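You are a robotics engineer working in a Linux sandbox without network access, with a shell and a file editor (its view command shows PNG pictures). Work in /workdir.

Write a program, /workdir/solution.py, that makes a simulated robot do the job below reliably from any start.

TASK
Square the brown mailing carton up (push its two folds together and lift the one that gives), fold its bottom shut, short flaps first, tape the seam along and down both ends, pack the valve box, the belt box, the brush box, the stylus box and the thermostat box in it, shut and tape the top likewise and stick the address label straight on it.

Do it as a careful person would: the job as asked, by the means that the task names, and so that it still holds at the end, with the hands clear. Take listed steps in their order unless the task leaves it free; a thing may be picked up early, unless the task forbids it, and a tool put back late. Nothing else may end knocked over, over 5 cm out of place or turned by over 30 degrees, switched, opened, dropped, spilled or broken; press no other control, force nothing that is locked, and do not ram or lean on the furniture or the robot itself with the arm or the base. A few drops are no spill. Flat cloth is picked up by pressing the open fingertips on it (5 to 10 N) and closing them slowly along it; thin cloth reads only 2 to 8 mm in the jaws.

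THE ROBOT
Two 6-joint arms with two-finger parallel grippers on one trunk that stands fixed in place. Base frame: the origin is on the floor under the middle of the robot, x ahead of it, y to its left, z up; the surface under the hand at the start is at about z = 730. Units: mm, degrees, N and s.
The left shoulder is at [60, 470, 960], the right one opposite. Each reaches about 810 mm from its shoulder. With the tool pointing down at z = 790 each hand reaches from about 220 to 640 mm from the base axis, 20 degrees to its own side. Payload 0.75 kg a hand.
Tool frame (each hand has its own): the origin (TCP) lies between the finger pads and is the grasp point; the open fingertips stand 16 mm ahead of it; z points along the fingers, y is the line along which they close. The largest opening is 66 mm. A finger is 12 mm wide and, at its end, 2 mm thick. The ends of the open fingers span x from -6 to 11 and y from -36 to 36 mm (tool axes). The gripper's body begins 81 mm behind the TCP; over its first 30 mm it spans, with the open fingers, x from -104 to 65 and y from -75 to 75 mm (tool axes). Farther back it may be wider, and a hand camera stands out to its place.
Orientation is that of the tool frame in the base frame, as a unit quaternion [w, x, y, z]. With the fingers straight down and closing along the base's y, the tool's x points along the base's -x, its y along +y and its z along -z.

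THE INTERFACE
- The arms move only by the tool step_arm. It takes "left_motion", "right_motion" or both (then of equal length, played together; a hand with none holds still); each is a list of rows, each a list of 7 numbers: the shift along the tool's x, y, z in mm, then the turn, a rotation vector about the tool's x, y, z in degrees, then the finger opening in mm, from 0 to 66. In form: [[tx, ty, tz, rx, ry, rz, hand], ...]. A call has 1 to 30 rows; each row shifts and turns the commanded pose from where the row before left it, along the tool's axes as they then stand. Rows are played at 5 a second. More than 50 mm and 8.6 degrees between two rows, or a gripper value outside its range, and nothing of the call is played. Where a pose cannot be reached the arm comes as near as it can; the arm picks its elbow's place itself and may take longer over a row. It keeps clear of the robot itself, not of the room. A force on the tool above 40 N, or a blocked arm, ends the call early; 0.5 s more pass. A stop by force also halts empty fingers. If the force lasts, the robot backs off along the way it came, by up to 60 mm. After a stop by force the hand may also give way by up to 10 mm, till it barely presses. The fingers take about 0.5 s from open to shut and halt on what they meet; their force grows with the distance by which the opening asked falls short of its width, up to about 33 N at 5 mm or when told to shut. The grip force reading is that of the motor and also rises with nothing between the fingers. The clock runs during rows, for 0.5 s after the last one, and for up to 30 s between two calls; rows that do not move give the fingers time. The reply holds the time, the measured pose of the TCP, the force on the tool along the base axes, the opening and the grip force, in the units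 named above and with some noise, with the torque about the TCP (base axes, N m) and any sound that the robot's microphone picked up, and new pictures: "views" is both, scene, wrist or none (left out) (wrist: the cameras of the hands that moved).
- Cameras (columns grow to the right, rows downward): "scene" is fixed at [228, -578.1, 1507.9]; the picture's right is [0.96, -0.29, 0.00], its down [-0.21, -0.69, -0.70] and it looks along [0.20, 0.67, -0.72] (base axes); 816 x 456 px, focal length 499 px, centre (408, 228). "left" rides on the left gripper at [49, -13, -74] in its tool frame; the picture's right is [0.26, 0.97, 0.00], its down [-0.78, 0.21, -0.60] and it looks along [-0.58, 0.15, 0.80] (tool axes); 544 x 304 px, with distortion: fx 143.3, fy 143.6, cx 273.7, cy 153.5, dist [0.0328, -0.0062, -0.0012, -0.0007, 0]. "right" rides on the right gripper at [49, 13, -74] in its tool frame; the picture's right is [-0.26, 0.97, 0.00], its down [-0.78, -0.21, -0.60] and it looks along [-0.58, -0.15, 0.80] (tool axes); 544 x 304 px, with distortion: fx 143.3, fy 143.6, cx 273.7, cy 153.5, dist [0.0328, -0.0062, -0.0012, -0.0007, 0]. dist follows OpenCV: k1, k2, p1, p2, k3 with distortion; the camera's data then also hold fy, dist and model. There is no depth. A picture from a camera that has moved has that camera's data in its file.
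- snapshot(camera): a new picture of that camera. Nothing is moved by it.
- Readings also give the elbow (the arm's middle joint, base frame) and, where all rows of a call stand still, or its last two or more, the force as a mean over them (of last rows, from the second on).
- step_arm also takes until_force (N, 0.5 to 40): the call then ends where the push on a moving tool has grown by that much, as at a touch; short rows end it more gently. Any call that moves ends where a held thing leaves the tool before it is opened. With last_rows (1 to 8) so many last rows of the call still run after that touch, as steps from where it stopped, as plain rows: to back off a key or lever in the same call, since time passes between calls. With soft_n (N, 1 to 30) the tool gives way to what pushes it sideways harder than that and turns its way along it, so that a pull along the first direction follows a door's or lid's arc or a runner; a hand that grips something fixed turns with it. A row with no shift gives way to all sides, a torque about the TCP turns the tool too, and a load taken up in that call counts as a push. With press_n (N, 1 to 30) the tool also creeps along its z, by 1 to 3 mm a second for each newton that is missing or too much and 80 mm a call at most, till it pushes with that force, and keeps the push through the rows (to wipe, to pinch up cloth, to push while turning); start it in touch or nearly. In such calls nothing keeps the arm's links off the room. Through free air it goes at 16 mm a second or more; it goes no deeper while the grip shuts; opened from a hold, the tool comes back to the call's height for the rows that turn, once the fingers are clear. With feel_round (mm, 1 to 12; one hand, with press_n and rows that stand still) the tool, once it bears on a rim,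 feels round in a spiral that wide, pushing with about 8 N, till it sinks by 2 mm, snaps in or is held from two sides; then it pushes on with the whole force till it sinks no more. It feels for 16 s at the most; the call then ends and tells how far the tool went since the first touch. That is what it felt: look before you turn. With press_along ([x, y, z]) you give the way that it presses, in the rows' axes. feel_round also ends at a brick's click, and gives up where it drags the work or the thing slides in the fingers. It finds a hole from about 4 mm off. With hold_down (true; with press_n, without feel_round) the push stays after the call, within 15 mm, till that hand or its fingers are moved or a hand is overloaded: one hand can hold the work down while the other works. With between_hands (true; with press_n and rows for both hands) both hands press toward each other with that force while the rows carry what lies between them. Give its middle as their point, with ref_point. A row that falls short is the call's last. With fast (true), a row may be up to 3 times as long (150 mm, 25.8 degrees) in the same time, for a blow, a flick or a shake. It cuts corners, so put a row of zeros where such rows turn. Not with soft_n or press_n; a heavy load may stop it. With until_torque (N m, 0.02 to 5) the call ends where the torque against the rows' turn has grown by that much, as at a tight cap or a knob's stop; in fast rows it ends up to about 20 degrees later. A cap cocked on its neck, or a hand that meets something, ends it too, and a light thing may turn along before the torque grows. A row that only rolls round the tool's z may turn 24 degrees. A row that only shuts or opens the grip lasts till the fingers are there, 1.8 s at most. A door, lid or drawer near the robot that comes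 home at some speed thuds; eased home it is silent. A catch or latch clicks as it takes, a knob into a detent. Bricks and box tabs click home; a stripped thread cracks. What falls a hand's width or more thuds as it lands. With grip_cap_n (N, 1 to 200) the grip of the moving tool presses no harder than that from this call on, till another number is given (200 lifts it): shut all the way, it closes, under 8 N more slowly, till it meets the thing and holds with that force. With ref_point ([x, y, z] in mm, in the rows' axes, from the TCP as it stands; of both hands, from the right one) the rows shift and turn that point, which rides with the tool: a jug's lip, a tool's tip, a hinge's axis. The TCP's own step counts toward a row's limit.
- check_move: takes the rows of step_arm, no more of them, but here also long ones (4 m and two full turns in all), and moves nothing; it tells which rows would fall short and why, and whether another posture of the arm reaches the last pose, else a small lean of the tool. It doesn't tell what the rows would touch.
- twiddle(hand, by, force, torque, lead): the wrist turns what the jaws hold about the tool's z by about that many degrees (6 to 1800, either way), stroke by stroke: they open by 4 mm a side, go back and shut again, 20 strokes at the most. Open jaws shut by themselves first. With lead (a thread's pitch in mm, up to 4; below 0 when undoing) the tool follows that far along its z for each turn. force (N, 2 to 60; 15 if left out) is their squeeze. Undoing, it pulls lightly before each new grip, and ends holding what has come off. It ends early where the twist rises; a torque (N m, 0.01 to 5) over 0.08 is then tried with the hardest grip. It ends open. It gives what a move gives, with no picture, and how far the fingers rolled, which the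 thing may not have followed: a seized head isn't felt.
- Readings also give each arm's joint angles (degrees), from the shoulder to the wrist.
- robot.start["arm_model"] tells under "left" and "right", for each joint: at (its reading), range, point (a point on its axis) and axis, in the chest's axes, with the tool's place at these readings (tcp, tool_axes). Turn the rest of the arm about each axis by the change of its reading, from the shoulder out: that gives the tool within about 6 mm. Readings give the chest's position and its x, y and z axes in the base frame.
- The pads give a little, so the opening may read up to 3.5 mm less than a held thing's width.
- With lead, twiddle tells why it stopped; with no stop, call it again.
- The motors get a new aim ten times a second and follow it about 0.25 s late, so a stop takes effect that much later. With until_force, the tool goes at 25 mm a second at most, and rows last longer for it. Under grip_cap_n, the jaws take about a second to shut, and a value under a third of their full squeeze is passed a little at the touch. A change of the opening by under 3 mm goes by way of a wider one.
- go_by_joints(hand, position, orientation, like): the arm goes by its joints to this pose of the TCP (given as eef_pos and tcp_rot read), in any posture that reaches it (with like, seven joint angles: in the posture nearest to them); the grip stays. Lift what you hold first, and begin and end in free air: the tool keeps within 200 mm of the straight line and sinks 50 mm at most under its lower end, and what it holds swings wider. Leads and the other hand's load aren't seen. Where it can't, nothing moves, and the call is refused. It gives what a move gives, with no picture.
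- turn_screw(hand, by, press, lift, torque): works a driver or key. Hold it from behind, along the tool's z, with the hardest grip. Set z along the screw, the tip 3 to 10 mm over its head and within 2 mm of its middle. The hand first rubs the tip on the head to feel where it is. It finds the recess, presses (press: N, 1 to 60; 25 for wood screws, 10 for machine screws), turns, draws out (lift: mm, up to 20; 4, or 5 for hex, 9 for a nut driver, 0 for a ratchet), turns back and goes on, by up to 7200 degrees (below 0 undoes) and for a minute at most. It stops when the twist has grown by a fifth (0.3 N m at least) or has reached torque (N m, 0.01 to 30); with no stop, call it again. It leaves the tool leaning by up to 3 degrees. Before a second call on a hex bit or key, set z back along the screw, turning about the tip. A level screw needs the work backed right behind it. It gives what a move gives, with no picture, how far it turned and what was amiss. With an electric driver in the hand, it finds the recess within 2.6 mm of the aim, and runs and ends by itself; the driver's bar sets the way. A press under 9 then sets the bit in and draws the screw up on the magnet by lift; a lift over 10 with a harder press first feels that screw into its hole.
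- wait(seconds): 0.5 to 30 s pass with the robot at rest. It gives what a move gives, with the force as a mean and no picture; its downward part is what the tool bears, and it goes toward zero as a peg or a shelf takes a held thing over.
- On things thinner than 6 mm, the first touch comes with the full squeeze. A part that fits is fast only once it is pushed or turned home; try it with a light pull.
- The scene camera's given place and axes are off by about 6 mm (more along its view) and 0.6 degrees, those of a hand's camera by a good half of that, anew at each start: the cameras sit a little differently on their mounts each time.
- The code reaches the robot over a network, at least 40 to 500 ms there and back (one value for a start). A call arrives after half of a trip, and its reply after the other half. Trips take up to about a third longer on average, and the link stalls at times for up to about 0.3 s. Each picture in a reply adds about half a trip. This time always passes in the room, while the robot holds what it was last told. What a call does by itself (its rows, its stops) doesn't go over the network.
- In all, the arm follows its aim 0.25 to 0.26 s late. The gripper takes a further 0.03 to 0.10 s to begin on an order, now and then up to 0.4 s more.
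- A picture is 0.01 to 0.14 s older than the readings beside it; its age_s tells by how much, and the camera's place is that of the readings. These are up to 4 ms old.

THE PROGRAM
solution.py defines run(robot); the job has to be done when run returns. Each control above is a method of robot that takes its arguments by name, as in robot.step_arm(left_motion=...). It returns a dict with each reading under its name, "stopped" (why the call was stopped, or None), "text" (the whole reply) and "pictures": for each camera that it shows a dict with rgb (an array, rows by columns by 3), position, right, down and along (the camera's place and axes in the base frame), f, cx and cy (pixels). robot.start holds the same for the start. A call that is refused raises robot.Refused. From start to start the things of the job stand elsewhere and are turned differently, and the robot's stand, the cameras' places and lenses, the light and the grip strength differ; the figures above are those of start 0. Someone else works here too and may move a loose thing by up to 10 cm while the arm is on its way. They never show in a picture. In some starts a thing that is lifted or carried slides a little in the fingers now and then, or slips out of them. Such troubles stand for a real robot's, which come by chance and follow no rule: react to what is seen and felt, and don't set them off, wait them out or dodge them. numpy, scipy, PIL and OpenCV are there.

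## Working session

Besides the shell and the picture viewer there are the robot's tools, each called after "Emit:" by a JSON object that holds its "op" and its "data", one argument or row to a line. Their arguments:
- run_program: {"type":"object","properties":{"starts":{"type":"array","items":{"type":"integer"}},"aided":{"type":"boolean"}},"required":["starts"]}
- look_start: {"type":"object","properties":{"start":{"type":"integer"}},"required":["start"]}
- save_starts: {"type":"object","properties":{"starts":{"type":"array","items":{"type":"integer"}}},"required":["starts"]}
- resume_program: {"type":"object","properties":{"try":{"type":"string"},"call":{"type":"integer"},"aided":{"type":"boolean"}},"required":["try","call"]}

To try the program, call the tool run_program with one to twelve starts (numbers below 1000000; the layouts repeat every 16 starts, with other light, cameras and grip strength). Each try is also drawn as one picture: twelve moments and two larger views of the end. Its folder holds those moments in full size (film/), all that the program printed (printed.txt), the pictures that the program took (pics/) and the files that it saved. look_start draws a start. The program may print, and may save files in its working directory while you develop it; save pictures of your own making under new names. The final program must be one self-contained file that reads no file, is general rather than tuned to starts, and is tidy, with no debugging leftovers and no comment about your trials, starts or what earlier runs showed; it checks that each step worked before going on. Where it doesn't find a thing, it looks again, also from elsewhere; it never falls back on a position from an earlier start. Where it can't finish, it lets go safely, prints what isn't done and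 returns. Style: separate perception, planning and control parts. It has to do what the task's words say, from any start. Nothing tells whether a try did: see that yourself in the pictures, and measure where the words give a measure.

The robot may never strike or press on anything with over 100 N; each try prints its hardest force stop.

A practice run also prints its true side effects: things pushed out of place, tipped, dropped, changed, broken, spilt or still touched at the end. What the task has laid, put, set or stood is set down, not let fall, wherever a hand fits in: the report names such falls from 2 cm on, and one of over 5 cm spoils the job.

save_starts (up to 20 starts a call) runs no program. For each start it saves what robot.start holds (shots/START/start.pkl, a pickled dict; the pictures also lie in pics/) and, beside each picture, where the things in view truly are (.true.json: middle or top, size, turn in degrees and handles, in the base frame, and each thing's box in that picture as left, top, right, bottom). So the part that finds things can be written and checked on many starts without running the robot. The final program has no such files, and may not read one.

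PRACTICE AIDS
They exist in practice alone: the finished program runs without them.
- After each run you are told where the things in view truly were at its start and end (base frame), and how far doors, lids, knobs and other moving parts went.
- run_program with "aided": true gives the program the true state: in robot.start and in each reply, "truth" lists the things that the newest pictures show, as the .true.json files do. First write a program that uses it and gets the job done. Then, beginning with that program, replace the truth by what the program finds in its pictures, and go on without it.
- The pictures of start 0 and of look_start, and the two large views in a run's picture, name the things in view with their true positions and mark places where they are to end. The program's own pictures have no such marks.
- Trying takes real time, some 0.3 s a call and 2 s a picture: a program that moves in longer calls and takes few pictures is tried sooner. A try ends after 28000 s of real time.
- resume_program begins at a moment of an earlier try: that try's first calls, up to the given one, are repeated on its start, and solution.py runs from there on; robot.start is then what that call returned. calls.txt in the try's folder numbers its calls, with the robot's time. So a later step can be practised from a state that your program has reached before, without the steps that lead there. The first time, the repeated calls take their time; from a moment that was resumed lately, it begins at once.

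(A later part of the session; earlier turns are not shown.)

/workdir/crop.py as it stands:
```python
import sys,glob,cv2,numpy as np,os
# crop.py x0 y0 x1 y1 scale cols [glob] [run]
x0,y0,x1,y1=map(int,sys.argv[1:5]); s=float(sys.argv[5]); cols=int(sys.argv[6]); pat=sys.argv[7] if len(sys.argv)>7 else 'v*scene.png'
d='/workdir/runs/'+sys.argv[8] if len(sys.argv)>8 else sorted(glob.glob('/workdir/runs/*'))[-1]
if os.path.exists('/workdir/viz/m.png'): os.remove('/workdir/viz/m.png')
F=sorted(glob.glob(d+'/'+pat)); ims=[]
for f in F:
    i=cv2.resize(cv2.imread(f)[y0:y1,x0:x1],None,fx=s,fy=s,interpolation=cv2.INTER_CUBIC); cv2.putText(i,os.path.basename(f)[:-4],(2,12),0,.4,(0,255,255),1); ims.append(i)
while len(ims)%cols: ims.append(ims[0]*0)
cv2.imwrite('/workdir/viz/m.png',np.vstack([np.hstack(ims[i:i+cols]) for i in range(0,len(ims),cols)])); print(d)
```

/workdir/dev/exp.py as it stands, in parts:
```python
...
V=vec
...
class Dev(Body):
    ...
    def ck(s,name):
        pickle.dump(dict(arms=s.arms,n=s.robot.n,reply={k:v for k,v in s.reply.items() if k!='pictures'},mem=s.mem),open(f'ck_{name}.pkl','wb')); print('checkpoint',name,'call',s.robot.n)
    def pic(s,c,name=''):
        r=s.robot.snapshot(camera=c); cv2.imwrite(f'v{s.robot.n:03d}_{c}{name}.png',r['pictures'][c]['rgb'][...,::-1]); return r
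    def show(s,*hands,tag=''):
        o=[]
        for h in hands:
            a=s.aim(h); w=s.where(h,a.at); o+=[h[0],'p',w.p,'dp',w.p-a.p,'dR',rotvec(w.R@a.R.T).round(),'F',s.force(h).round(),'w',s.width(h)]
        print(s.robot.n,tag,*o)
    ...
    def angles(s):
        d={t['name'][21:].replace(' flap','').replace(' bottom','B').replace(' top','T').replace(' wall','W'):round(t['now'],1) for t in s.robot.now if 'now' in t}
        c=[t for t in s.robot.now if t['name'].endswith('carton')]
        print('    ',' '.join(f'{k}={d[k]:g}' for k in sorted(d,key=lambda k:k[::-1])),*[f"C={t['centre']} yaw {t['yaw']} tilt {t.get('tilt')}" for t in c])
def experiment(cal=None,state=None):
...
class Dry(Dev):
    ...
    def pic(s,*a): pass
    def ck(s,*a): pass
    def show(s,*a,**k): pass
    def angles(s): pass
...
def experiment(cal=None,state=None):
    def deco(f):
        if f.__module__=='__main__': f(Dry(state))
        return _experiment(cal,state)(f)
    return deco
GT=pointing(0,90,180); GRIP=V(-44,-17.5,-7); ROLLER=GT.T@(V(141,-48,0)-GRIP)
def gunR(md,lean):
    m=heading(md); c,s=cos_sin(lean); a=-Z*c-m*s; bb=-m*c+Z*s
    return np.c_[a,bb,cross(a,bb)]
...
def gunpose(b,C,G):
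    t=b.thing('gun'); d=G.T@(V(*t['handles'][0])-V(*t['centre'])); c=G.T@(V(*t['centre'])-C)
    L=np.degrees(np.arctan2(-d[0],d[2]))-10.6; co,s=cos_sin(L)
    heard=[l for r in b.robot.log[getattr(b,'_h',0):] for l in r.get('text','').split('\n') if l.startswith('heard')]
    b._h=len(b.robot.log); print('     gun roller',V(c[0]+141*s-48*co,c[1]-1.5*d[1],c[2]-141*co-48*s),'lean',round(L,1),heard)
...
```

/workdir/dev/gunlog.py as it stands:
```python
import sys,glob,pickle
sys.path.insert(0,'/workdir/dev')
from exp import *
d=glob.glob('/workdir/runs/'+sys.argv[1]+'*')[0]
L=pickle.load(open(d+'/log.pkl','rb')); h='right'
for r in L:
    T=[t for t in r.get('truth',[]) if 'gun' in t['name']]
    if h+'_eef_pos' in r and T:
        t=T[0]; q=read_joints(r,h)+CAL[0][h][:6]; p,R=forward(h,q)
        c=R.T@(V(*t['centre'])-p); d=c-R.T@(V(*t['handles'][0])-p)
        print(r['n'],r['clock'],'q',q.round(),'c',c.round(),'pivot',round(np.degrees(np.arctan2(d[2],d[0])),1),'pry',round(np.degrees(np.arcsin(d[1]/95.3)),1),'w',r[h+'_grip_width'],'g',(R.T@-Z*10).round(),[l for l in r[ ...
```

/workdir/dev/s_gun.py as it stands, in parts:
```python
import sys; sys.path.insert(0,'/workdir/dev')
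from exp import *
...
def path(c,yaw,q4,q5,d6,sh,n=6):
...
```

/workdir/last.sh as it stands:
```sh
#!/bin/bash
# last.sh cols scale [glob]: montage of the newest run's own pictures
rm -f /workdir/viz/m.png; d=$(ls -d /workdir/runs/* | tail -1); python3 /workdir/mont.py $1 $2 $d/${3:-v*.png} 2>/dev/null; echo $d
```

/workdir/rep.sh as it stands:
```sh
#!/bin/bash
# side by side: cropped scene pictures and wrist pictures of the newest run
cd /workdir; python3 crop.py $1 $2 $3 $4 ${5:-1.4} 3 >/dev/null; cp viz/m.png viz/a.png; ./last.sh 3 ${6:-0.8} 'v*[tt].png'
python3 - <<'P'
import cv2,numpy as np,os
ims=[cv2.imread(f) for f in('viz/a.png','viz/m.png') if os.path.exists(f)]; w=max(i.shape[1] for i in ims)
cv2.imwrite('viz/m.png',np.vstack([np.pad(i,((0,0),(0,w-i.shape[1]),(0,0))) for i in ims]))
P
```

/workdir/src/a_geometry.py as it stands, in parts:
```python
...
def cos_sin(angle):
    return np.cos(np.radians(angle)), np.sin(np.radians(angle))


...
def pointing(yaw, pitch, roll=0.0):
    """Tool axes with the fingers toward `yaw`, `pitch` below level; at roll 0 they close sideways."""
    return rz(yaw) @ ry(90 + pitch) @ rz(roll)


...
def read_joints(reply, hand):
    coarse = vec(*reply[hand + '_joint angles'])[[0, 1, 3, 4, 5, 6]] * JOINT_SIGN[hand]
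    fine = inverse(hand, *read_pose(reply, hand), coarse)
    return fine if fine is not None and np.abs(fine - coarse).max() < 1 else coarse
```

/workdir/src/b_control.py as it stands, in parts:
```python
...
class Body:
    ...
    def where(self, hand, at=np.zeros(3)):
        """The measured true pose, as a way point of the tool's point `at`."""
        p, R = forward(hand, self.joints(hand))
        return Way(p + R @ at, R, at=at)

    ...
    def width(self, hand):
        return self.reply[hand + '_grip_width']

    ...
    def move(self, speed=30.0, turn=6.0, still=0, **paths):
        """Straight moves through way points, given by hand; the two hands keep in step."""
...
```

Emit:
{"op": "resume_program", "data": {
  "try": "026_start0",
  "call": 85,
  "aided": true
}}

```text
start 0: the program ran to its end; ended at 339 s after 49 calls; force stops 0; side effects: order is still touched; order back bottom is still touched; order gun is still touched; picture: runs/037_start0/film.png
truly, at the start (base frame, mm): brown mailing carton middle [394.0, 5.0, 732.0], turned -94.0 degrees; valve box middle [498.0, 416.0, 758.0], turned -32.0 degrees; brown mailing carton inside top [350.0, 8.0, 813.0], turned -94.0 degrees; belt box middle [445.0, 312.0, 751.0], turned -32.0 degrees; brush box middle [391.0, 477.0, 753.0], turned -32.0 degrees; stylus box middle [358.0, 361.0, 750.0], turned -32.0 degrees; thermostat box middle [294.0, 418.0, 755.0], turned -32.0 degrees; address label middle [545.0, -254.0, 805.0], turned -104.0 degrees; brown mailing carton left bottom flap middle [309.0, 41.0, 738.0], turned to 0.0 degrees (shut 90.0, open 0.0); brown mailing carton front bottom flap middle [303.0, 11.0, 732.0], turned to 0.0 degrees (shut 90.0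, open 0.0); brown mailing carton left wall middle [396.0, 35.0, 738.0], turned to 2.0 degrees (shut 90.0, open 0.0); brown mailing carton back bottom flap middle [292.0, -149.0, 741.0], turned to 0.0 degrees (shut 90.0, open 0.0); brown mailing carton back wall middle [383.0, -155.0, 741.0], turned to 178.0 degrees (shut 90.0, open 0.0); brown mailing carton right bottom flap middle [294.0, -179.0, 735.0], turned to -0.0 degrees (shut 90.0, open 0.0); brown mailing carton left top flap middle [483.0, 29.0, 738.0], turned to 0.0 degrees (shut 90.0, open 0.0); order board middle [397.0, 401.0, 734.0], turned -122.0 degrees
truly, at the end (base frame, mm): brown mailing carton middle [230.0, 95.0, 876.0], turned -58.0 degrees; valve box middle [498.0, 416.0, 758.0], turned -32.0 degrees; brown mailing carton inside top [293.0, 145.0, 922.0], turned -58.0 degrees; belt box middle [445.0, 312.0, 751.0], turned -32.0 degrees; brush box middle [391.0, 477.0, 753.0], turned -32.0 degrees; address label middle [545.0, -254.0, 805.0], turned -104.0 degrees; brown mailing carton back bottom flap middle [324.0, 174.0, 931.0], turned to 85.4 degrees (shut 90.0, open 0.0); brown mailing carton left bottom flap middle [256.0, 208.0, 909.0], turned to 91.7 degrees (shut 90.0, open 0.0); brown mailing carton back wall middle [364.0, 188.0, 879.0], turned to 87.7 degrees (shut 90.0, open 0.0); red tape gun middle [356.0, 33.0, 1136.0], turned 81.0 degrees; brown mailing carton left wall middle [238.0, 235.0, 857.0], turned to 92.3 degrees (shut 90.0, open 0.0); brown mailing carton front bottom flap middle [244.0, 121.0, 956.0], turned to 42.9 degrees (shut 90.0, open 0.0); brown mailing carton right bottom flap middle [328.0, 88.0, 934.0], turned to 92.9 degrees (shut 90.0, open 0.0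); brown mailing carton back top flap middle [374.0, 174.0, 789.0], turned to 2.2 degrees (shut 90.0, open 0.0); brown mailing carton right wall middle [356.0, 49.0, 898.0], turned to 92.3 degrees (shut 90.0, open 0.0); brown mailing carton front top flap middle [240.0, 82.0, 786.0], turned to 0.4 degrees (shut 90.0, open 0.0)
truly, parts that move: brown mailing carton left bottom flap turns from 90 (shut) to 0 (open) degrees: 0 at the start, 0 to 94.1 on the way, 91.7 at the end; brown mailing carton front bottom flap turns from 90 (shut) to 0 (open) degrees: 0 at the start, 0 to 90.3 on the way, 42.9 at the end; brown mailing carton left wall turns from 90 (shut) to 0 (open) degrees: 2 at the start, 2 to 92.3 on the way, 92.3 at the end; brown mailing carton back bottom flap turns from 90 (shut) to 0 (open) degrees: 0 at the start, 0 to 90.7 on the way, 85.4 at the end; brown mailing carton back wall turns from 90 (shut) to 0 (open) degrees: 178 at the start, 87.7 to 178 on the way, 87.7 at the end; brown mailing carton right bottom flap turns from 90 (shut) to 0 (open) degrees: -0 at the start, -0 to 105 on the way, 92.9 at the end; brown mailing carton left top flap turns from 90 (shut) to 0 (open) degrees: 0 at the start, 0 to 0 on the way, 0 at the end; brown mailing carton right wall turns from 90 (shut) to 0 (open) degrees: 87.7 at the start, 87.6 to 92.3 on the way, 92.3 at the end
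[array([   5.9,   23.8,  122.6,   -0. ,   33.5, -160.1])] []
92  r p [ 393.  -435.6  752.3] dp [0.9 0.8 0.3] dR [ 0. -0. -1.] F [2. 1. 3.] w 45.5
94  r p [ 415.1 -398.1  801.7] dp [-2.1  3.9 -0.6] dR [ 0.  0. -1.] F [-0.  0. -8.] w 21.8
95  r p [ 455.7 -403.1  867.9] dp [2.  3.1 3.2] dR [ 1.  0. -2.] F [-7.  1. -2.] w 21.8
96  r p [ 479.8 -446.5  912.9] dp [2.8 0.2 6. ] dR [ 1.  0. -2.] F [-7.  4. -2.] w 21.8
98  r p [ 480.8 -443.8 1067.1] dp [ 3.8  2.9 10.2] dR [ 3. -2. -1.] F [ 1.  0. -8.] w 21.8
[array([  22.2,   -1.9,  117.8,  159.6,   27.5, -151.7]), array([ 22.2,  -1.9, 117.8, -20.4, -27.5,  28.3])]
w 21.8     gun roller [149.6   4.8 -51.8] lean -10.2 []
checkpoint gun call 110
w 21.8     gun roller [130.8   4.6 -48.8] lean -10.2 []
w 21.8     gun roller [131.1   7.3 -49.2] lean -9.9 []
w 21.9     gun roller [132.3   6.5 -50.8] lean -9.3 ['heard: rip']
w 22.0     gun roller [132.    7.2 -51.8] lean -8.5 []
w 22.9     gun roller [130.3   7.5 -52.8] lean -7.7 []
w 22.8     gun roller [130.1   3.5  -7.6] lean -7.0 ['heard: rip']
w 22.6     gun roller [132.3  -0.6  -5.5] lean -0.1 []
w 28.3     gun roller [129.4   3.   -7.4] lean 19.7 []
121  l p [399.8  74.2 913.7] dp [ 1.5  7.7 -2.8] dR [ 3. -3. -2.] F [-1.  0. 22.] w 0.1
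w 25.9     gun roller [ 31.1   9.2 -10.4] lean 17.5 []
w 23.9     gun roller [-80.7  27.7   9.6] lean 32.1 ['heard: snap']
checkpoint end call 124
w 21.6     gun roller [-88.2  30.1  21.8] lean 59.6 []
w 22.0     gun roller [-82.6  33.4  14. ] lean 64.8 []
     backB=90.4 leftB=91.3 rightB=92.4 frontB=46.1 rightT=-0 frontT=2.1 backW=92.4 rightW=87.6 C=[270.0, 65.0, 861.0] yaw -64.0 tilt 90
w 26.9     gun roller [-84.1  51.9   6.2] lean 33.1 []
w 21.7     gun roller [-98.1  35.6  88.3] lean -7.8 []
     backB=85.4 leftB=91.7 rightB=92.9 frontB=42.9 backT=2.2 frontT=0.4 backW=87.7 leftW=92.3 rightW=92.3 C=[230.0, 95.0, 876.0] yaw -58.0 tilt 89
```

```bash
cd /workdir && python3 dev/gunlog.py 037 | cut -c1-150 | head -32; ./rep.sh 230 130 600 456 1.0 0.68
```

```text
87 262.4 q [   7.   -9.  107.    7.   52. -114.] c [-15. 188. 235.] pivot 44.1 pry -45.2 w 45.5 g [-1.  5.  9.] []
88 264.5 q [   6.  -11.  109.   -1.   42. -160.] c [-223.   77.  209.] pivot 39.6 pry -6.3 w 45.5 g [-6.  2.  8.] []
89 266.8 q [   6.   14.  124.   -1.   42. -160.] c [ 43. -19.  55.] pivot 0.5 pry -10.1 w 45.5 g [-0. -0. 10.] []
90 267.6 q [   6.   15.  124.    0.   42. -161.] c [ 46. -19.  51.] pivot -0.5 pry -10.4 w 45.5 g [ 0.  0. 10.] []
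91 268.5 q [   6.   15.  124.    0.   42. -160.] c [ 44. -17.  53.] pivot -0.1 pry -10.4 w 45.5 g [ 0.  0. 10.] []
92 270.2 q [   6.   24.  124.    0.   31. -160.] c [ 43. -17.  -7.] pivot 0.1 pry -10.9 w 45.5 g [-0.  0. 10.] []
93 271.8 q [   6.   24.  125.   -0.   31. -159.] c [ 43. -17.  -7.] pivot 0.5 pry -11.5 w 21.9 g [-0.  0. 10.] []
94 273.5 q [   3.   23.  113.   20.   51. -159.] c [ 42. -16.  -7.] pivot 0.3 pry -10.4 w 21.8 g [ 2.  2. 10.] []
95 275.2 q [  -8.   26.  102.   41.   72. -159.] c [ 43. -17.  -7.] pivot 1.1 pry -11.1 w 21.8 g [6. 3. 8.] []
96 276.7 q [ -20.   31.   96.   57.   88. -159.] c [ 41. -17.  -6.] pivot 2.0 pry -10.7 w 21.8 g [8. 4. 5.] []
97 278.3 q [ -20.   29.   94.   58.   91. -157.] c [ 41. -17.  -7.] pivot 1.8 pry -10.8 w 21.8 g [8. 4. 4.] []
98 280.0 q [ -20.   19.   84.   60.  101. -141.] c [ 41. -16.  -6.] pivot 1.7 pry -10.7 w 21.8 g [8. 5. 4.] []
101 284.1 q [   0.  -25.  104.   50.    0. -136.] c [ 44. -19.  -9.] pivot 2.3 pry -10.8 w 21.8 g [ 1. 10. -2.] []
102 287.2 q [  1. -25. 105.   1. -11.  -2.] c [ 42. -18.  -7.] pivot 2.2 pry -11.0 w 21.8 g [ 9.  0. -4.] []
103 289.8 q [ 23.  -2. 118. -19. -28.  28.] c [ 42. -17.  -6.] pivot 2.1 pry -10.3 w 21.8 g [10. -2. -0.] []
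104 290.7 q [ 23.  -2. 118. -19. -28.  28.] c [ 42. -17.  -6.] pivot 2.1 pry -10.4 w 21.8 g [10. -2. -0.] []
105 292.0 q [ 23.  -2. 118. -19. -28.  28.] c [ 42. -17.  -6.] pivot 2.8 pry -10.8 w 21.8 g [10. -2. -0.] []
106 294.3 q [ 23.  -2. 118. -19. -28.  28.] c [ 42. -17.  -7.] pivot 2.0 pry -10.9 w 21.8 g [10. -2. -0.] []
107 296.1 q [ 37.   9. 126.   7. -45.   5.] c [ 43. -17.  -6.] pivot 2.4 pry -10.7 w 21.8 g [10. -2. -0.] []
108 297.0 q [ 37.   9. 126.   7. -44.   5.] c [ 42. -17.  -6.] pivot 2.7 pry -10.3 w 21.8 g [10. -2.  0.] []
109 297.9 q [ 36.   9. 126.   7. -45.   6.] c [ 42. -17.  -7.] pivot 2.0 pry -10.7 w 21.8 g [10. -2.  0.] []
111 299.9 q [ 40.   8. 126.  13. -45.   0.] c [ 42. -17.  -6.] pivot 1.7 pry -10.3 w 21.8 g [10. -2. -0.] []
112 300.8 q [ 41.   9. 126.  14. -45.   0.] c [ 42. -17.  -5.] pivot 2.3 pry -10.6 w 21.8 g [10. -2. -0.] []
113 301.6 q [ 41.   9. 125.  14. -45.   0.] c [ 42. -18.  -6.] pivot 2.1 pry -11.5 w 21.9 g [10. -2.  0.] ['heard: rip']
114 302.7 q [ 41.   9. 125.  13. -45.   1.] c [ 42. -19.  -6.] pivot 2.1 pry -12.8 w 22.0 g [10. -2. -0.] []
115 303.6 q [ 41.   9. 125.  14. -45.   2.] c [ 42. -20.  -6.] pivot 2.3 pry -14.4 w 22.9 g [10. -2. -0.] []
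116 306.1 q [ 42.   2. 122.  17. -35.  -1.] c [ 41. -21.  -6.] pivot 2.1 pry -16.2 w 22.8 g [10. -2.  0.] ['heard: rip']
117 309.4 q [ 46.   2. 120.  29. -33. -19.] c [ 42. -22.  -6.] pivot 1.9 pry -16.0 w 22.6 g [10. -1.  0.] []
118 312.1 q [ 57.   8. 112.  49. -39. -40.] c [ 38. -33.  -6.] pivot 1.7 pry -31.3 w 28.3 g [10. -0.  0.] []
120 314.9 q [ 61.   8. 112.  49. -38. -38.] c [ 49. -23.  -4.] pivot 3.8 pry -17.9 w 23.2 g [10. -1.  0.] []
121 316.9 q [ 61.   8. 112.  49. -39. -38.] c [ 50. -21.  -4.] pivot 5.3 pry -15.3 w 22.4 g [10. -1.  0.] []
122 319.4 q [ 69.  15. 101.  63. -45. -55.] c [ 47. -30.  -5.] pivot 2.5 pry -25.6 w 25.9 g [10.  0.  0.] []
/workdir/runs/037_start0
```

View /workdir/viz/m.png

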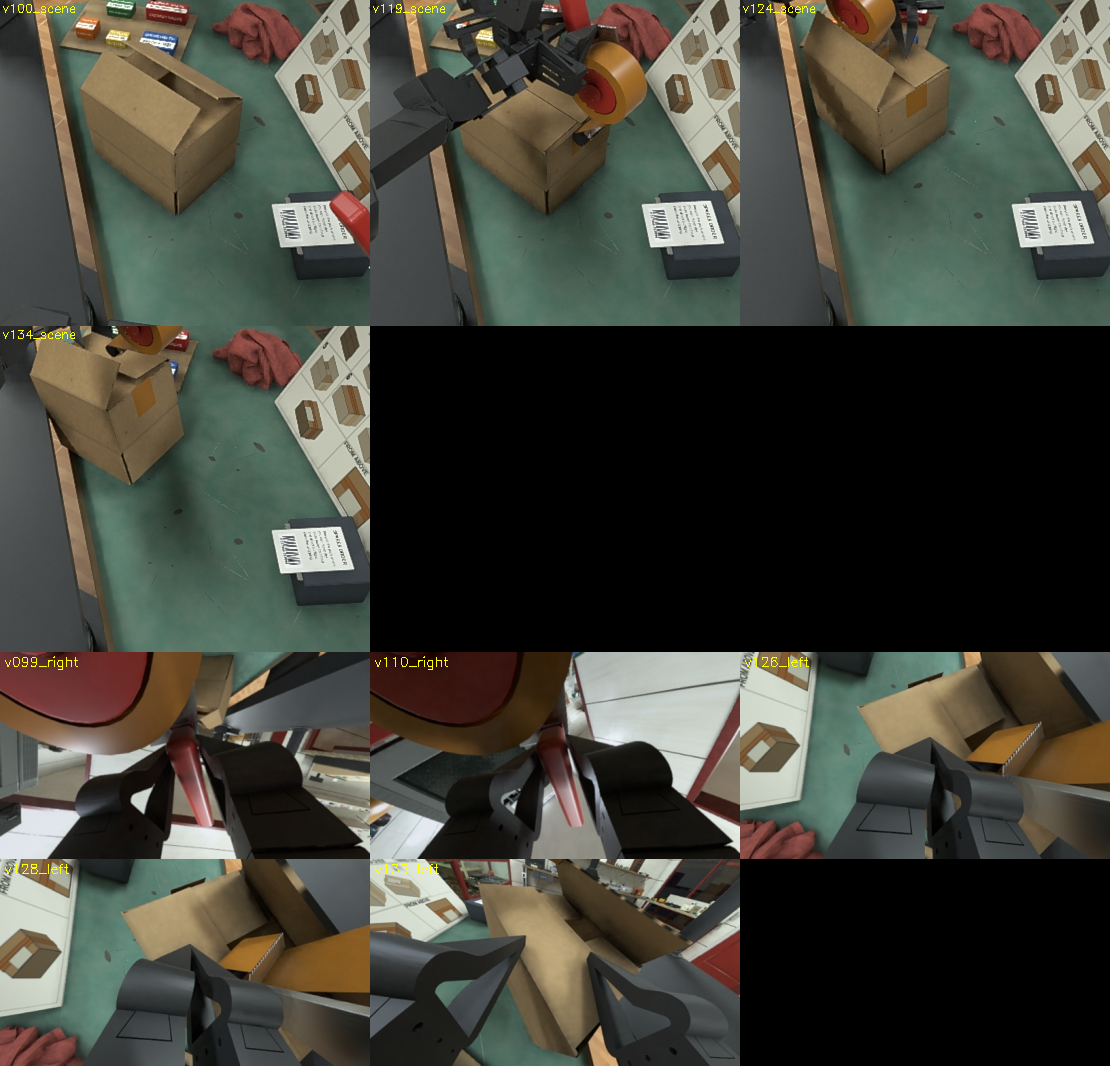

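```bash
cd /workdir && for r in 029 032; do echo == $r; sed -n '4,40p' runs/${r}_start0/solution.py | grep -v "^    def\|swing" | cut -c1-260; grep roller runs/${r}_start0/printed.txt | cut -c1-120; done
```

```text
== 029
def run(b):
    C=V(368,-3,915.5); yaw=-59; G=rz(yaw); md=yaw+180
    b.move(right=b.aim('right').moved(V(0,-200,30)))
    pickgun(b,V(439,-430,759),-14)
    w=gun(230,40,-10); print(postures('right',w.tcp,w.R))
    b.move(left=hold(-55,75)); b.move(left=hold(-55,4,12),speed=10); b.show('left'); b.angles()
    b.move(right=gun(150,-45,-25)); b.settle('right'); b.show('right'); b.pic('scene'); b.pic('right'); b.ck('gun')
    U=G[:,0]
    b.move(right=gun(125.5,-45,-25,-4*U),speed=6); b.show('right'); b.angles(); b.pic('scene'); b.pic('right')
    b.move(right=gun(125.5,-2,-25,-4*U),speed=8); b.show('right'); b.angles(); b.pic('scene')
    b.move(right=[gun(122,8,-20,-2*U-3*Z),gun(112,12,-10,-6*Z),gun(60,12,5,-8*Z)],speed=8); b.show('right'); b.angles(); b.pic('scene'); b.pic('right')
    b.move(right=gun(0,12,5,-8*Z),speed=8); b.show('right'); b.angles(); b.pic('scene'); b.ck('half')
== 032
def run(b):
    C=V(368,0,915.5); yaw=-58; G=rz(yaw); md=yaw+180; U=G[:,0]
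    b.move(right=gun(20,12,-5,-5*Z-U),speed=8)
    b.move(left=hold(-55,30),speed=8)
    b.move(left=Way(C+G@V(-190,130,-10),G@pointing(-62,5,180),66)); b.pic('left'); rep()
    b.move(right=gun(-80,12,-5,-5*Z-U),speed=8); b.pic('scene'); rep(); b.ck('end')
    b.move(right=[gun(-100,12,0,-3*Z-U),gun(-120,12,0,-U),gun(-135,12,0,-U)],speed=6); b.pic('scene'); b.pic('left'); rep()
    b.move(right=gun(-170,0,0,-U),speed=6); b.pic('scene'); b.pic('left'); rep()
    b.move(right=gun(-180,-30,0,-U),speed=6); b.pic('scene'); b.pic('left'); rep()
    b.move(right=gun(-165,-55,0,-U),speed=6); b.pic('scene'); b.pic('left'); rep()
    b.move(right=gun(-165,-55,-15,-U),speed=6); b.pic('scene'); b.pic('left'); rep()
     gun roller [24.7 -6.9 10.2] lean -3.0 []
     gun roller [-78.1  -6.4  10.7] lean -3.5 ['heard: rip, rip']
     gun roller [-129.8    3.5   16.8] lean 2.2 []
     gun roller [-166.6    4.1    6.2] lean 1.7 []
     gun roller [-180.3    3.8  -21.2] lean 0.9 []
     gun roller [-170.1    5.1  -48.5] lean 1.2 ['heard: snap']
     gun roller [-184.8   -0.   -28.9] lean -16.0 []
```

```bash
cd /workdir && cat > solution.py <<'P'
import sys; sys.path.insert(0,'/workdir/dev')
from exp import *
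@experiment(cal=0,state=('037','gun'))
def run(b):
    C=V(368,1,913.5); yaw=-58.5; G=rz(yaw); md=yaw+180; U=G[:,0]
    def gun(u,z,lean,f=NO_FORCE,v=-4): return Way(C+G@V(u,v,z),gunR(md,lean)@GT,None,f,ROLLER)
    def hold(u,z,f=0,g=66): return Way(C+G@V(u,0,z),G@pointing(-20,60,180),g,-f*Z,FINGERTIP)
    def side(z,f=0): return Way(C+G@V(-40,60,z),G@pointing(-45,40,180),0,-f*Z,FINGERTIP)
    def rep(): print('w',b.width('right'),'read',G.T@(b.where('right',ROLLER).p-C),end=''); b.gunpose(C,G)
    b.move(right=gun(126,-52,-15,-3.5*U),speed=5); rep(); b.angles()
    b.move(right=gun(126,2,-15,-3.5*U),speed=8); rep()
    b.move(right=[gun(124,12,-15,-2.5*U),gun(116,17,-15,-1.5*U)],speed=4); rep()
    b.move(right=gun(102,15,-12,-U),speed=5); rep()
    b.move(right=gun(90,12,-8,-4.5*Z-U),speed=4); rep()
    b.move(right=gun(20,12,-5,-4.5*Z-U),speed=8); rep(); b.pic('scene')
    b.move(left=[hold(-55,25),side(30)],speed=15); b.move(left=side(3,10),speed=8); b.show('left'); b.ck('half')
    b.move(right=gun(-50,12,0,-4.5*Z-U),speed=8); rep()
    b.move(right=gun(-100,12,25,-4*Z-U),speed=6,turn=4); rep(); b.pic('scene'); b.ck('end')
    for a in (0,30,60,90):
        c,s=cos_sin(a); b.move(right=gun(-114-12*s,12*c,35+20*s,3*s*U-4*c*Z),speed=4,turn=4); rep()
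    b.pic('left')
    b.move(right=gun(-126,-50,55,3*U),speed=5); rep(); b.angles(); b.pic('left')
    b.move(right=[gun(-150,-60,50),gun(-155,-75,10)],speed=8); rep()
    b.move(right=gun(-200,0,0),speed=12); b.move(right=gun(-100,100,-10),speed=20); rep()
    b.move(left=[side(30),Way(C+G@V(-230,60,0),G@pointing(-40,10,180),66)]); b.pic('left'); b.pic('scene'); b.angles()
P
python3 solution.py | tail -22 | cut -c1-150 | grep -o "[lr] [0-9]* q.*\|Trouble.*" | tail -12
```

```text
l 4 q [-33.  26.  93. -59.  58. -77.] min|q5| 58.0 maxstep 1.0 minq3 91.0
r 9 q [ 71.  15. 100.  63. -46. -54.] min|q5| 40.0 maxstep 2.0 minq3 100.0
r 9 q [ 83.  32.  73.  79. -53. -96.] min|q5| 46.0 maxstep 5.0 minq3 73.0
r 4 q [  86.   41.   60.   83.  -55. -112.] min|q5| 53.0 maxstep 4.0 minq3 60.0
r 3 q [  88.   49.   48.   86.  -57. -127.] min|q5| 55.0 maxstep 5.0 minq3 48.0
r 2 q [  89.   57.   37.   88.  -58. -138.] min|q5| 57.0 maxstep 6.0 minq3 37.0
r 2 q [  90.   60.   32.   88.  -58. -142.] min|q5| 58.0 maxstep 2.0 minq3 32.0
r 10 q [  90.   63.   37.   84.  -59. -134.] min|q5| 58.0 maxstep 1.0 minq3 32.0
r 11 q [ 83.  39.  77.  71. -56. -69.] min|q5| 56.0 maxstep 12.0 minq3 26.0
r 8 q [ 84.  36.  68.  80. -54. -73.] min|q5| 54.0 maxstep 1.0 minq3 68.0
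r 8 q [ 73.  12.  87.  79. -43. -66.] min|q5| 43.0 maxstep 4.0 minq3 68.0
l 10 q [-10.  19. 138. -87.  80. -23.] min|q5| 58.0 maxstep 9.0 minq3 91.0
```

Emit:
{"op": "resume_program", "data": {
  "try": "037_start0",
  "call": 110,
  "aided": true
}}

```text
start 0: the program ran to its end; ended at 329 s after 21 calls; force stops 1, the hardest at 40 N; side effects: order back bottom is still touched; order gun is still touched; picture: runs/038_start0/film.png
truly, at the start (base frame, mm): brown mailing carton middle [394.0, 5.0, 732.0], turned -94.0 degrees; valve box middle [498.0, 416.0, 758.0], turned -32.0 degrees; brown mailing carton inside top [350.0, 8.0, 813.0], turned -94.0 degrees; belt box middle [445.0, 312.0, 751.0], turned -32.0 degrees; brush box middle [391.0, 477.0, 753.0], turned -32.0 degrees; stylus box middle [358.0, 361.0, 750.0], turned -32.0 degrees; thermostat box middle [294.0, 418.0, 755.0], turned -32.0 degrees; address label middle [545.0, -254.0, 805.0], turned -104.0 degrees; brown mailing carton left bottom flap middle [309.0, 41.0, 738.0], turned to 0.0 degrees (shut 90.0, open 0.0); brown mailing carton front bottom flap middle [303.0, 11.0, 732.0], turned to 0.0 degrees (shut 90.0, open 0.0); brown mailing carton left wall middle [396.0, 35.0, 738.0], turned to 2.0 degrees (shut 90.0, open 0.0); brown mailing carton back bottom flap middle [292.0, -149.0, 741.0], turned to 0.0 degrees (shut 90.0, open 0.0); brown mailing carton back wall middle [383.0, -155.0, 741.0], turned to 178.0 degrees (shut 90.0, open 0.0); brown mailing carton right bottom flap middle [294.0, -179.0, 735.0], turned to -0.0 degrees (shut 90.0, open 0.0); brown mailing carton left top flap middle [483.0, 29.0, 738.0], turned to 0.0 degrees (shut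 90.0, open 0.0); order board middle [397.0, 401.0, 734.0], turned -122.0 degrees
truly, at the end (base frame, mm): brown mailing carton middle [298.0, -41.0, 861.0], turned -59.0 degrees; valve box middle [498.0, 416.0, 758.0], turned -32.0 degrees; brown mailing carton inside top [368.0, 1.0, 906.0], turned -59.0 degrees; belt box middle [445.0, 312.0, 751.0], turned -32.0 degrees; brush box middle [391.0, 477.0, 753.0], turned -32.0 degrees; stylus box middle [358.0, 361.0, 750.0], turned -32.0 degrees; thermostat box middle [294.0, 418.0, 755.0], turned -32.0 degrees; address label middle [545.0, -254.0, 805.0], turned -104.0 degrees; brown mailing carton back bottom flap middle [406.0, 17.0, 912.0], turned to 90.1 degrees (shut 90.0, open 0.0); red tape gun middle [253.0, 184.0, 941.0], turned -52.0 degrees; brown mailing carton left bottom flap middle [331.0, 58.0, 907.0], turned to 91.7 degrees (shut 90.0, open 0.0); brown mailing carton back wall middle [441.0, 38.0, 861.0], turned to 92.4 degrees (shut 90.0, open 0.0); brown mailing carton left wall middle [311.0, 94.0, 861.0], turned to 87.6 degrees (shut 90.0, open 0.0); brown mailing carton front bottom flap middle [333.0, -20.0, 912.0], turned to 90.3 degrees (shut 90.0, open 0.0); brown mailing carton right bottom flap middle [408.0, -62.0, 906.0], turned to 93.0 degrees (shut 90.0, open 0.0); brown mailing carton back top flap middle [440.0, 38.0, 770.0], turned to 1.2 degrees (shut 90.0, open 0.0)
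truly, parts that move: brown mailing carton left bottom flap turns from 90 (shut) to 0 (open) degrees: 0 at the start, 0 to 91.7 on the way, 91.7 at the end; brown mailing carton front bottom flap turns from 90 (shut) to 0 (open) degrees: 0 at the start, 0 to 90.3 on the way, 90.3 at the end; brown mailing carton left wall turns from 90 (shut) to 0 (open) degrees: 2 at the start, 2 to 87.6 on the way, 87.6 at the end; brown mailing carton back bottom flap turns from 90 (shut) to 0 (open) degrees: 0 at the start, 0 to 90.2 on the way, 90.1 at the end; brown mailing carton back wall turns from 90 (shut) to 0 (open) degrees: 178 at the start, 92.3 to 178 on the way, 92.4 at the end; brown mailing carton right bottom flap turns from 90 (shut) to 0 (open) degrees: -0 at the start, -0 to 93 on the way, 93 at the end; brown mailing carton left top flap turns from 90 (shut) to 0 (open) degrees: 0 at the start, 0 to 0 on the way, 0 at the end; brown mailing carton right wall turns from 90 (shut) to 0 (open) degrees: 87.7 at the start, 87.6 to 87.7 on the way, 87.6 at the end
w 22.4 read [120.2  -3.5 -46.9]     gun roller [130.8   4.4 -53. ] lean -13.1 ['heard: rip']
     backB=90.1 leftB=91.6 rightB=93 frontB=90.3 rightT=-0 frontT=0.6 backW=92.4 rightW=87.6 C=[298.0, -41.0, 861.0] yaw -59.0 tilt 90
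w 22.4 read [118.   -5.1   1.2]     gun roller [130.2   0.7  -5.3] lean -12.9 ['heard: rip']
w 21.8 read [102.6  -7.5  17.3]     gun roller [105.5   1.1  13.5] lean -15.5 ['heard: rip']
w 21.8 read [93.6 -7.3 17. ]     gun roller [97.7 -0.1 13.9] lean -11.5 []
w 21.7 read [85.  -6.5 14.4]     gun roller [83.9 -1.5 12.9] lean -8.3 ['heard: rip']
w 21.7 read [11.5 -7.8 14. ]     gun roller [10.3 -2.3 12.8] lean -5.6 ['heard: rip, rip']
119  l p [403.2  74.2 913.9] dp [ 4.9  7.7 -2.6] dR [ 3. -4. -1.] F [ 3. -2. 21.] w 0.0
checkpoint half call 119
w 21.7 read [-59.6  -9.   14.3]     gun roller [-61.1  -3.4  12.6] lean -1.3 ['heard: rip, rip']
w 21.7 read [-120.8  -15.8    4.6]     gun roller [-119.6   -7.5    2.9] lean 22.6 ['heard: rip']
checkpoint end call 122
w 21.7 read [-122.1   -8.8    3.4]     gun roller [-120.4   -2.3    2.4] lean 33.4 []
w 21.7 read [-118.    -0.     9.6]     gun roller [-116.9    5.7    7.9] lean 44.2 []
w 21.7 read [-103.5   10.    18.1]     gun roller [-103.5   11.1   16.2] lean 53.6 []
w 21.7 read [-96.3  14.9  31.4]     gun roller [-94.3  13.9  31.1] lean 59.8 []
w 22.1 read [-98.1  19.9   7.9]     gun roller [-91.   15.6  14.8] lean 64.7 []
     backB=90.1 leftB=91.6 rightB=93 frontB=90.3 backT=1.5 backW=92.4 leftW=87.6 rightW=87.6 C=[298.0, -41.0, 861.0] yaw -59.0 tilt 90
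TROUBLE stopped in row 7 (right hand): the force on the tool passed its limit at 40 N (the readings are from after the stop); the commanded pose is now the measured one
  File "solution.py", line 23, in run
    b.move(right=[gun(-150,-60,50),gun(-155,-75,10)],speed=8); rep()
    ~~~~~~^^^^^^^^^^^^^^^^^^^^^^^^^^^^^^^^^^^^^^^^^^^^^^^^^^^
```

```bash
cd /workdir && python3 - <<'P'
import pickle,sys
sys.path.insert(0,'dev')
from exp import *
L=pickle.load(open('runs/038_start0/log.pkl','rb'))
for r in L:
    if r['n']>=121 and 'right_eef_pos' in r:
        print(r['n'],read_joints(r,'right').round(),V(*r['right_force']).round(),V(*r['right_moment']).round(2)*10,V(*r['left_force']).round(),[l for l in r['text'].split('\n') if not any(l.startswith(k) for k in('left','right','clock','chest','picture'))][:3])
P
./rep.sh 130 30 560 400 1.0 0.68
```

```text
121 [ 84.  31.  74.  79. -52. -93.] [ -2. -10.  -4.] [ 3.8  1.5 -1.1] [ 1.  0. 21.] ['heard: rip']
123 [  86.   40.   62.   84.  -55. -109.] [  0. -14.  -4.] [3.4 1.3 1.1] [ 1. -1. 22.] []
124 [  87.   48.   48.   86.  -57. -125.] [ -0. -16.  -4.] [4.  1.5 1. ] [ 0. -0. 20.] []
125 [  87.   55.   38.   86.  -58. -138.] [ -0. -18.  -4.] [3.3 1.1 1.3] [ 0. -0. 22.] []
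126 [  87.   59.   34.   84.  -59. -143.] [ -0. -19.  -4.] [3.2 2.9 1. ] [ 1. -1. 21.] []
128 [  88.   60.   37.   78.  -59. -137.] [-0.  4.  6.] [-9.2 -4.7  0.9] [ 0.  0. 20.] []
130 [  89.   63.   42.   81.  -58. -119.] [ -1. -17.  -2.] [3.  1.3 0.7] [-4.  2.  1.] ['heard: snap', 'stops so far: 1, the hardest at 40 N', 'stopped in row 7 (right hand): the force on the tool passed its limit at 40 N (the readings are from after the stop); the commanded pose is now the measured one']
/workdir/runs/038_start0
```

View /workdir/viz/m.png

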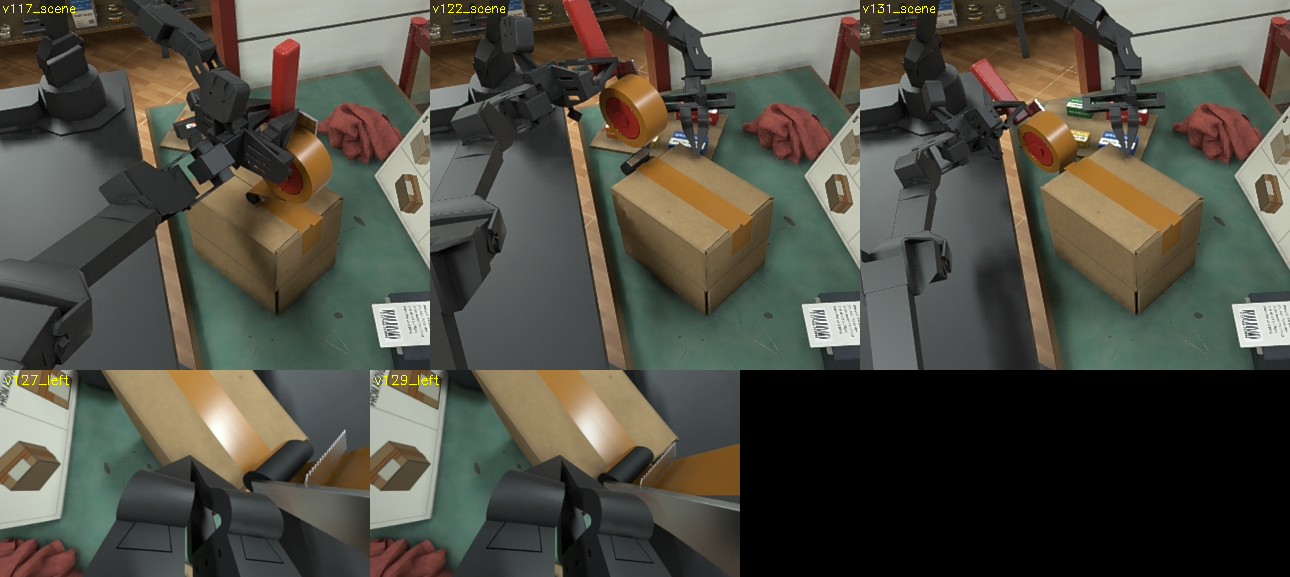

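```bash
cd /workdir && for r in 019 022 023 025; do echo == $r; sed -n '3,60p' runs/${r}_start0/solution.py | cut -c1-330; done; cat runs/022_start0/printed.txt | cut -c1-170 | head -50
```

```text
== 019
@experiment(cal=0)
def run(b):
    O=V(394,5,730); yaw=-94; U=heading(yaw); EDGE=V(-6,0,16)
    def L(u,z,tau,f=NO_FORCE): return Way(O+U*u+Z*z,pointing(yaw,tau),60,f,EDGE)
    def R(u,z,tau,f=NO_FORCE): return Way(O+U*u+Z*z,pointing(yaw+180,tau),60,f,EDGE)
    def tips():
        o=[]
        for h in SIDE:
            t=b.where(h,EDGE).p-O; o+=[V(t@U,t@cross(Z,U),t[2]),b.force(h).round()]
        c=b.thing('carton'); print(b.robot.n,*o,'wall',b.thing('left wall')['now'],c['centre'],c['tilt'])
    tl,tr=75,65
    b.move(left=L(-118,150,tl),right=R(290,150,tr))
    b.move(left=L(-118,20,tl),right=R(290,20,tr)); b.settle('left','right'); tips()
    b.move(left=L(-112,3,tl,f=-5*Z),right=R(290,7.5,tr),speed=5); tips()
    b.move(right=R(268,7.5,tr),speed=5); tips()
    for f,z in ((5,7.5),(8,7.5),(8,16),(8,22),(10,22),(12,22),(14,22),(16,22),(18,22)):
        b.move(left=L(-112,3,tl,f=-5*Z+U*f*.4),right=R(266,z,tr,f=-f*U),speed=5); tips()
        if b.thing('left wall')['now']>4: break
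    else: return
    b.ck('open')
    for phi in (12,25,40,60,80,95,110):
        c,s=cos_sin(phi); tau=np.interp(phi,[0,20,70],[tr,tr,45]); f=np.interp(phi,[8,25,60],[8,4,1])
        b.move(right=R(102+162*c,4+162*s,tau,f=-f*U),speed=8,turn=4); tips()
        if phi in (60,95,110): b.pic('scene')
    b.move(right=b.aim('right').moved(U*130),speed=10); tips(); b.pic('scene'); b.angles()
    b.robot.wait(seconds=5); b.angles(); b.ck('squared')
== 022
@experiment(cal=0,state=('019','open'))
def run(b):
    O=V(394,5,730); yaw=-94; U=heading(yaw); EDGE=V(-6,0,16)
    def L(u,tau,f=NO_FORCE): return Way(O+U*u+Z*12*cos_sin(tau)[0],pointing(yaw,tau),60,f,EDGE)
    def R(u,z,tau,f=NO_FORCE): return Way(O+U*u+Z*z,pointing(yaw+180,tau),60,f,EDGE)
    def tips():
        t=b.where('right',EDGE).p-O
        c=b.thing('carton'); print(b.robot.n,V(t@U,t@cross(Z,U),t[2]),b.force('right').round(),'wall',b.thing('left wall')['now'],c['centre'],c['yaw'],c['tilt'])
    def A(phi,f,dr=0):
        c,s=cos_sin(phi); return R(98+(162+dr)*c,4+(160+dr)*s,np.interp(phi,[0,20,70,100,140],[65,65,55,55,75]),f)
    ph=(12,25,40,60,80,92); fs=(10,7,4,2,1,1)
    b.move(left=[L(-114,np.interp(p,[25,90],[75,45]),-4*Z+f*.4*U) for p,f in zip(ph,fs)],right=[A(p,-f*U) for p,f in zip(ph,fs)],speed=8,turn=4); tips()
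    b.move(right=A(96,-4*Z-U)); tips()
    b.move(left=[b.aim('left').moved(-U*40+Z*15),b.aim('left').moved(-U*130+Z*170)]); tips(); b.pic('scene'); b.ck('held')
    for p in (110,125,140,150): b.move(right=A(p,-4*Z),speed=8); tips()
    b.pic('scene'); b.ck('bent')
    for p in (135,120,105,90,75,60): b.move(right=A(p,NO_FORCE,3),speed=8); tips()
    b.move(right=b.aim('right').moved(U*60+Z*50),speed=10); tips(); b.pic('scene'); b.angles(); b.ck('squared')
== 023
@experiment(cal=0,state=('022','squared'))
def run(b):
    C=V(413,60.5,813.5); yaw=-94
    def hands(C,yaw,th,gap,f,pitch):
        G=rz(yaw)@rx(th); o={}
        for h,s in (('left',-1),('right',1)):
            o[h]=Way(C+G@V(s*(113.5+gap),0,12),G@pointing(90+s*90,pitch),60,G@V(-s*f,0,0)+.5*Z*(f>3),FINGERTIP)
        return o
    def go(*specs,**kw):
        P=[hands(*s) for s in specs]; b.move(left=[p['left'] for p in P],right=[p['right'] for p in P],**kw)
        b.show('left','right'); b.angles()
    go((C+100*Z,yaw,0,40,0,30),(C,yaw,0,25,0,15))
    go((C,yaw,0,0,0,15),(C,yaw,0,0,7,15),speed=6); b.pic('scene')
    D=V(370,0,730+131.5)
    go((C+40*Z,yaw,0,0,7,15),(V(390,30,895),-85,-25,0,7,8),(V(380,10,900),-78,-60,0,7,0),(D+20*Z,-70,-90,0,7,0),speed=15,turn=5); b.pic('scene')
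    go((D-2*Z,-70,-90,0,7,0),speed=5)
    go((D-2*Z,-70,-90,0,0,0),(D,-70,-90,30,0,0),speed=8); b.pic('scene'); b.pic('left'); b.pic('right'); b.ck('stood')
    print(b.robot.truth)
== 025
@experiment(cal=0,state=('024','short'))
def run(b):
    C=V(367.5,3,912); yaw=-70.5; G=rz(yaw); S={'left':-1,'right':1}
    def both(f,*specs,**kw):
        b.move(**{h:[f(s,*a) for a in specs] for h,s in S.items()},**kw); b.show('left','right'); b.angles()
    def at(s,u,v,z,pitch,g=30,f=NO_FORCE): return Way(C+G@V(s*u,s*v,z),G@pointing(90+s*90,pitch,180),g,f,at=FINGERTIP)
    b.move(**{h:b.aim(h).moved(G@V(s*40,0,30)) for h,s in S.items()})
    Q={h:inverse(h,at(s,150,0,110,70).tcp,at(s,150,0,110,70).R) for h,s in S.items()}; print(Q,[a.q for a in b.arms.values()])
    b.swing(**Q)
    both(at,(80,0,80,70))
    def short(s,a,r,pitch,f):
        c,sn=cos_sin(a); return at(s,110-r*sn+6*c,0,-4+r*c+6*sn,pitch,30,-f*(G@V(s*c,0,sn)))
    for top,hold in ((115,0),(115,10),(135,0),(135,10),(150,0),(150,10)):
        both(short,(60,50,70,0),(90,48,72,3),(top,48,80,4),speed=8)
        if hold: b.robot.wait(seconds=hold); b.angles()
        if top==135 and not hold: b.pic('scene')
        both(short,(90,48,72,0),(45,55,70,0),speed=15)
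    b.ck('short')
12 [ 91.7  -0.2 166.7] [-5. -6.  1.] wall 92.3 [399.0, 18.0, 735.0] -95.0 2
13 [ 88.    0.7 166.2] [-12. -17.  14.] wall 93.6 [399.0, 18.0, 735.0] -95.0 2
14 [ 80.6   0.3 166.5] [-3. -5.  7.] wall 94.4 [399.0, 18.0, 732.0] -94.0 0
checkpoint held call 15
16 [ 42.1   0.  159.2] [-5. -3.  8.] wall 108.4 [399.0, 18.0, 732.0] -94.0 0
17 [  8.5  -1.6 130.3] [-6. -7.  1.] wall 124.7 [399.0, 18.0, 732.0] -94.0 0
18 [-22.    4.1 111.3] [ -7. -12.   9.] wall 135.0 [403.0, 29.0, 732.0] -94.0 0
19 [-42.9  11.3 111.4] [ -8. -15.  20.] wall 135.0 [412.0, 50.0, 732.0] -92.0 0
checkpoint bent call 20
21 [-19.5  -0.3 117.3] [ 7. 10. -1.] wall 120.9 [413.0, 65.0, 732.0] -94.0 0
22 [ 14.7   0.  143.5] [ 6.  8. -1.] wall 103.1 [413.0, 66.0, 732.0] -94.0 0
23 [ 53.7  -0.7 160.9] [ 7.  6. -1.] wall 87.7 [413.0, 66.0, 732.0] -94.0 0
24 [ 96.9  -0.3 167.3] [ 6.  6. -1.] wall 85.9 [413.0, 66.0, 732.0] -94.0 0
25 [140.7  -1.5 161.4] [ 5.  3. -3.] wall 85.9 [413.0, 66.0, 732.0] -94.0 0
26 [179.4  -0.1 146.4] [ 6.  5. -3.] wall 85.9 [413.0, 66.0, 732.0] -94.0 0
27 [240.   -0.1 196.1] [ 6.  3. -1.] wall 85.9 [413.0, 66.0, 732.0] -94.0 0
     backB=0 leftB=0 backT=1.4 leftT=0 backW=94.1 leftW=85.9 rightW=85.9 C=[413.0, 66.0, 732.0] yaw -94.0 tilt 0
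checkpoint squared call 28
```

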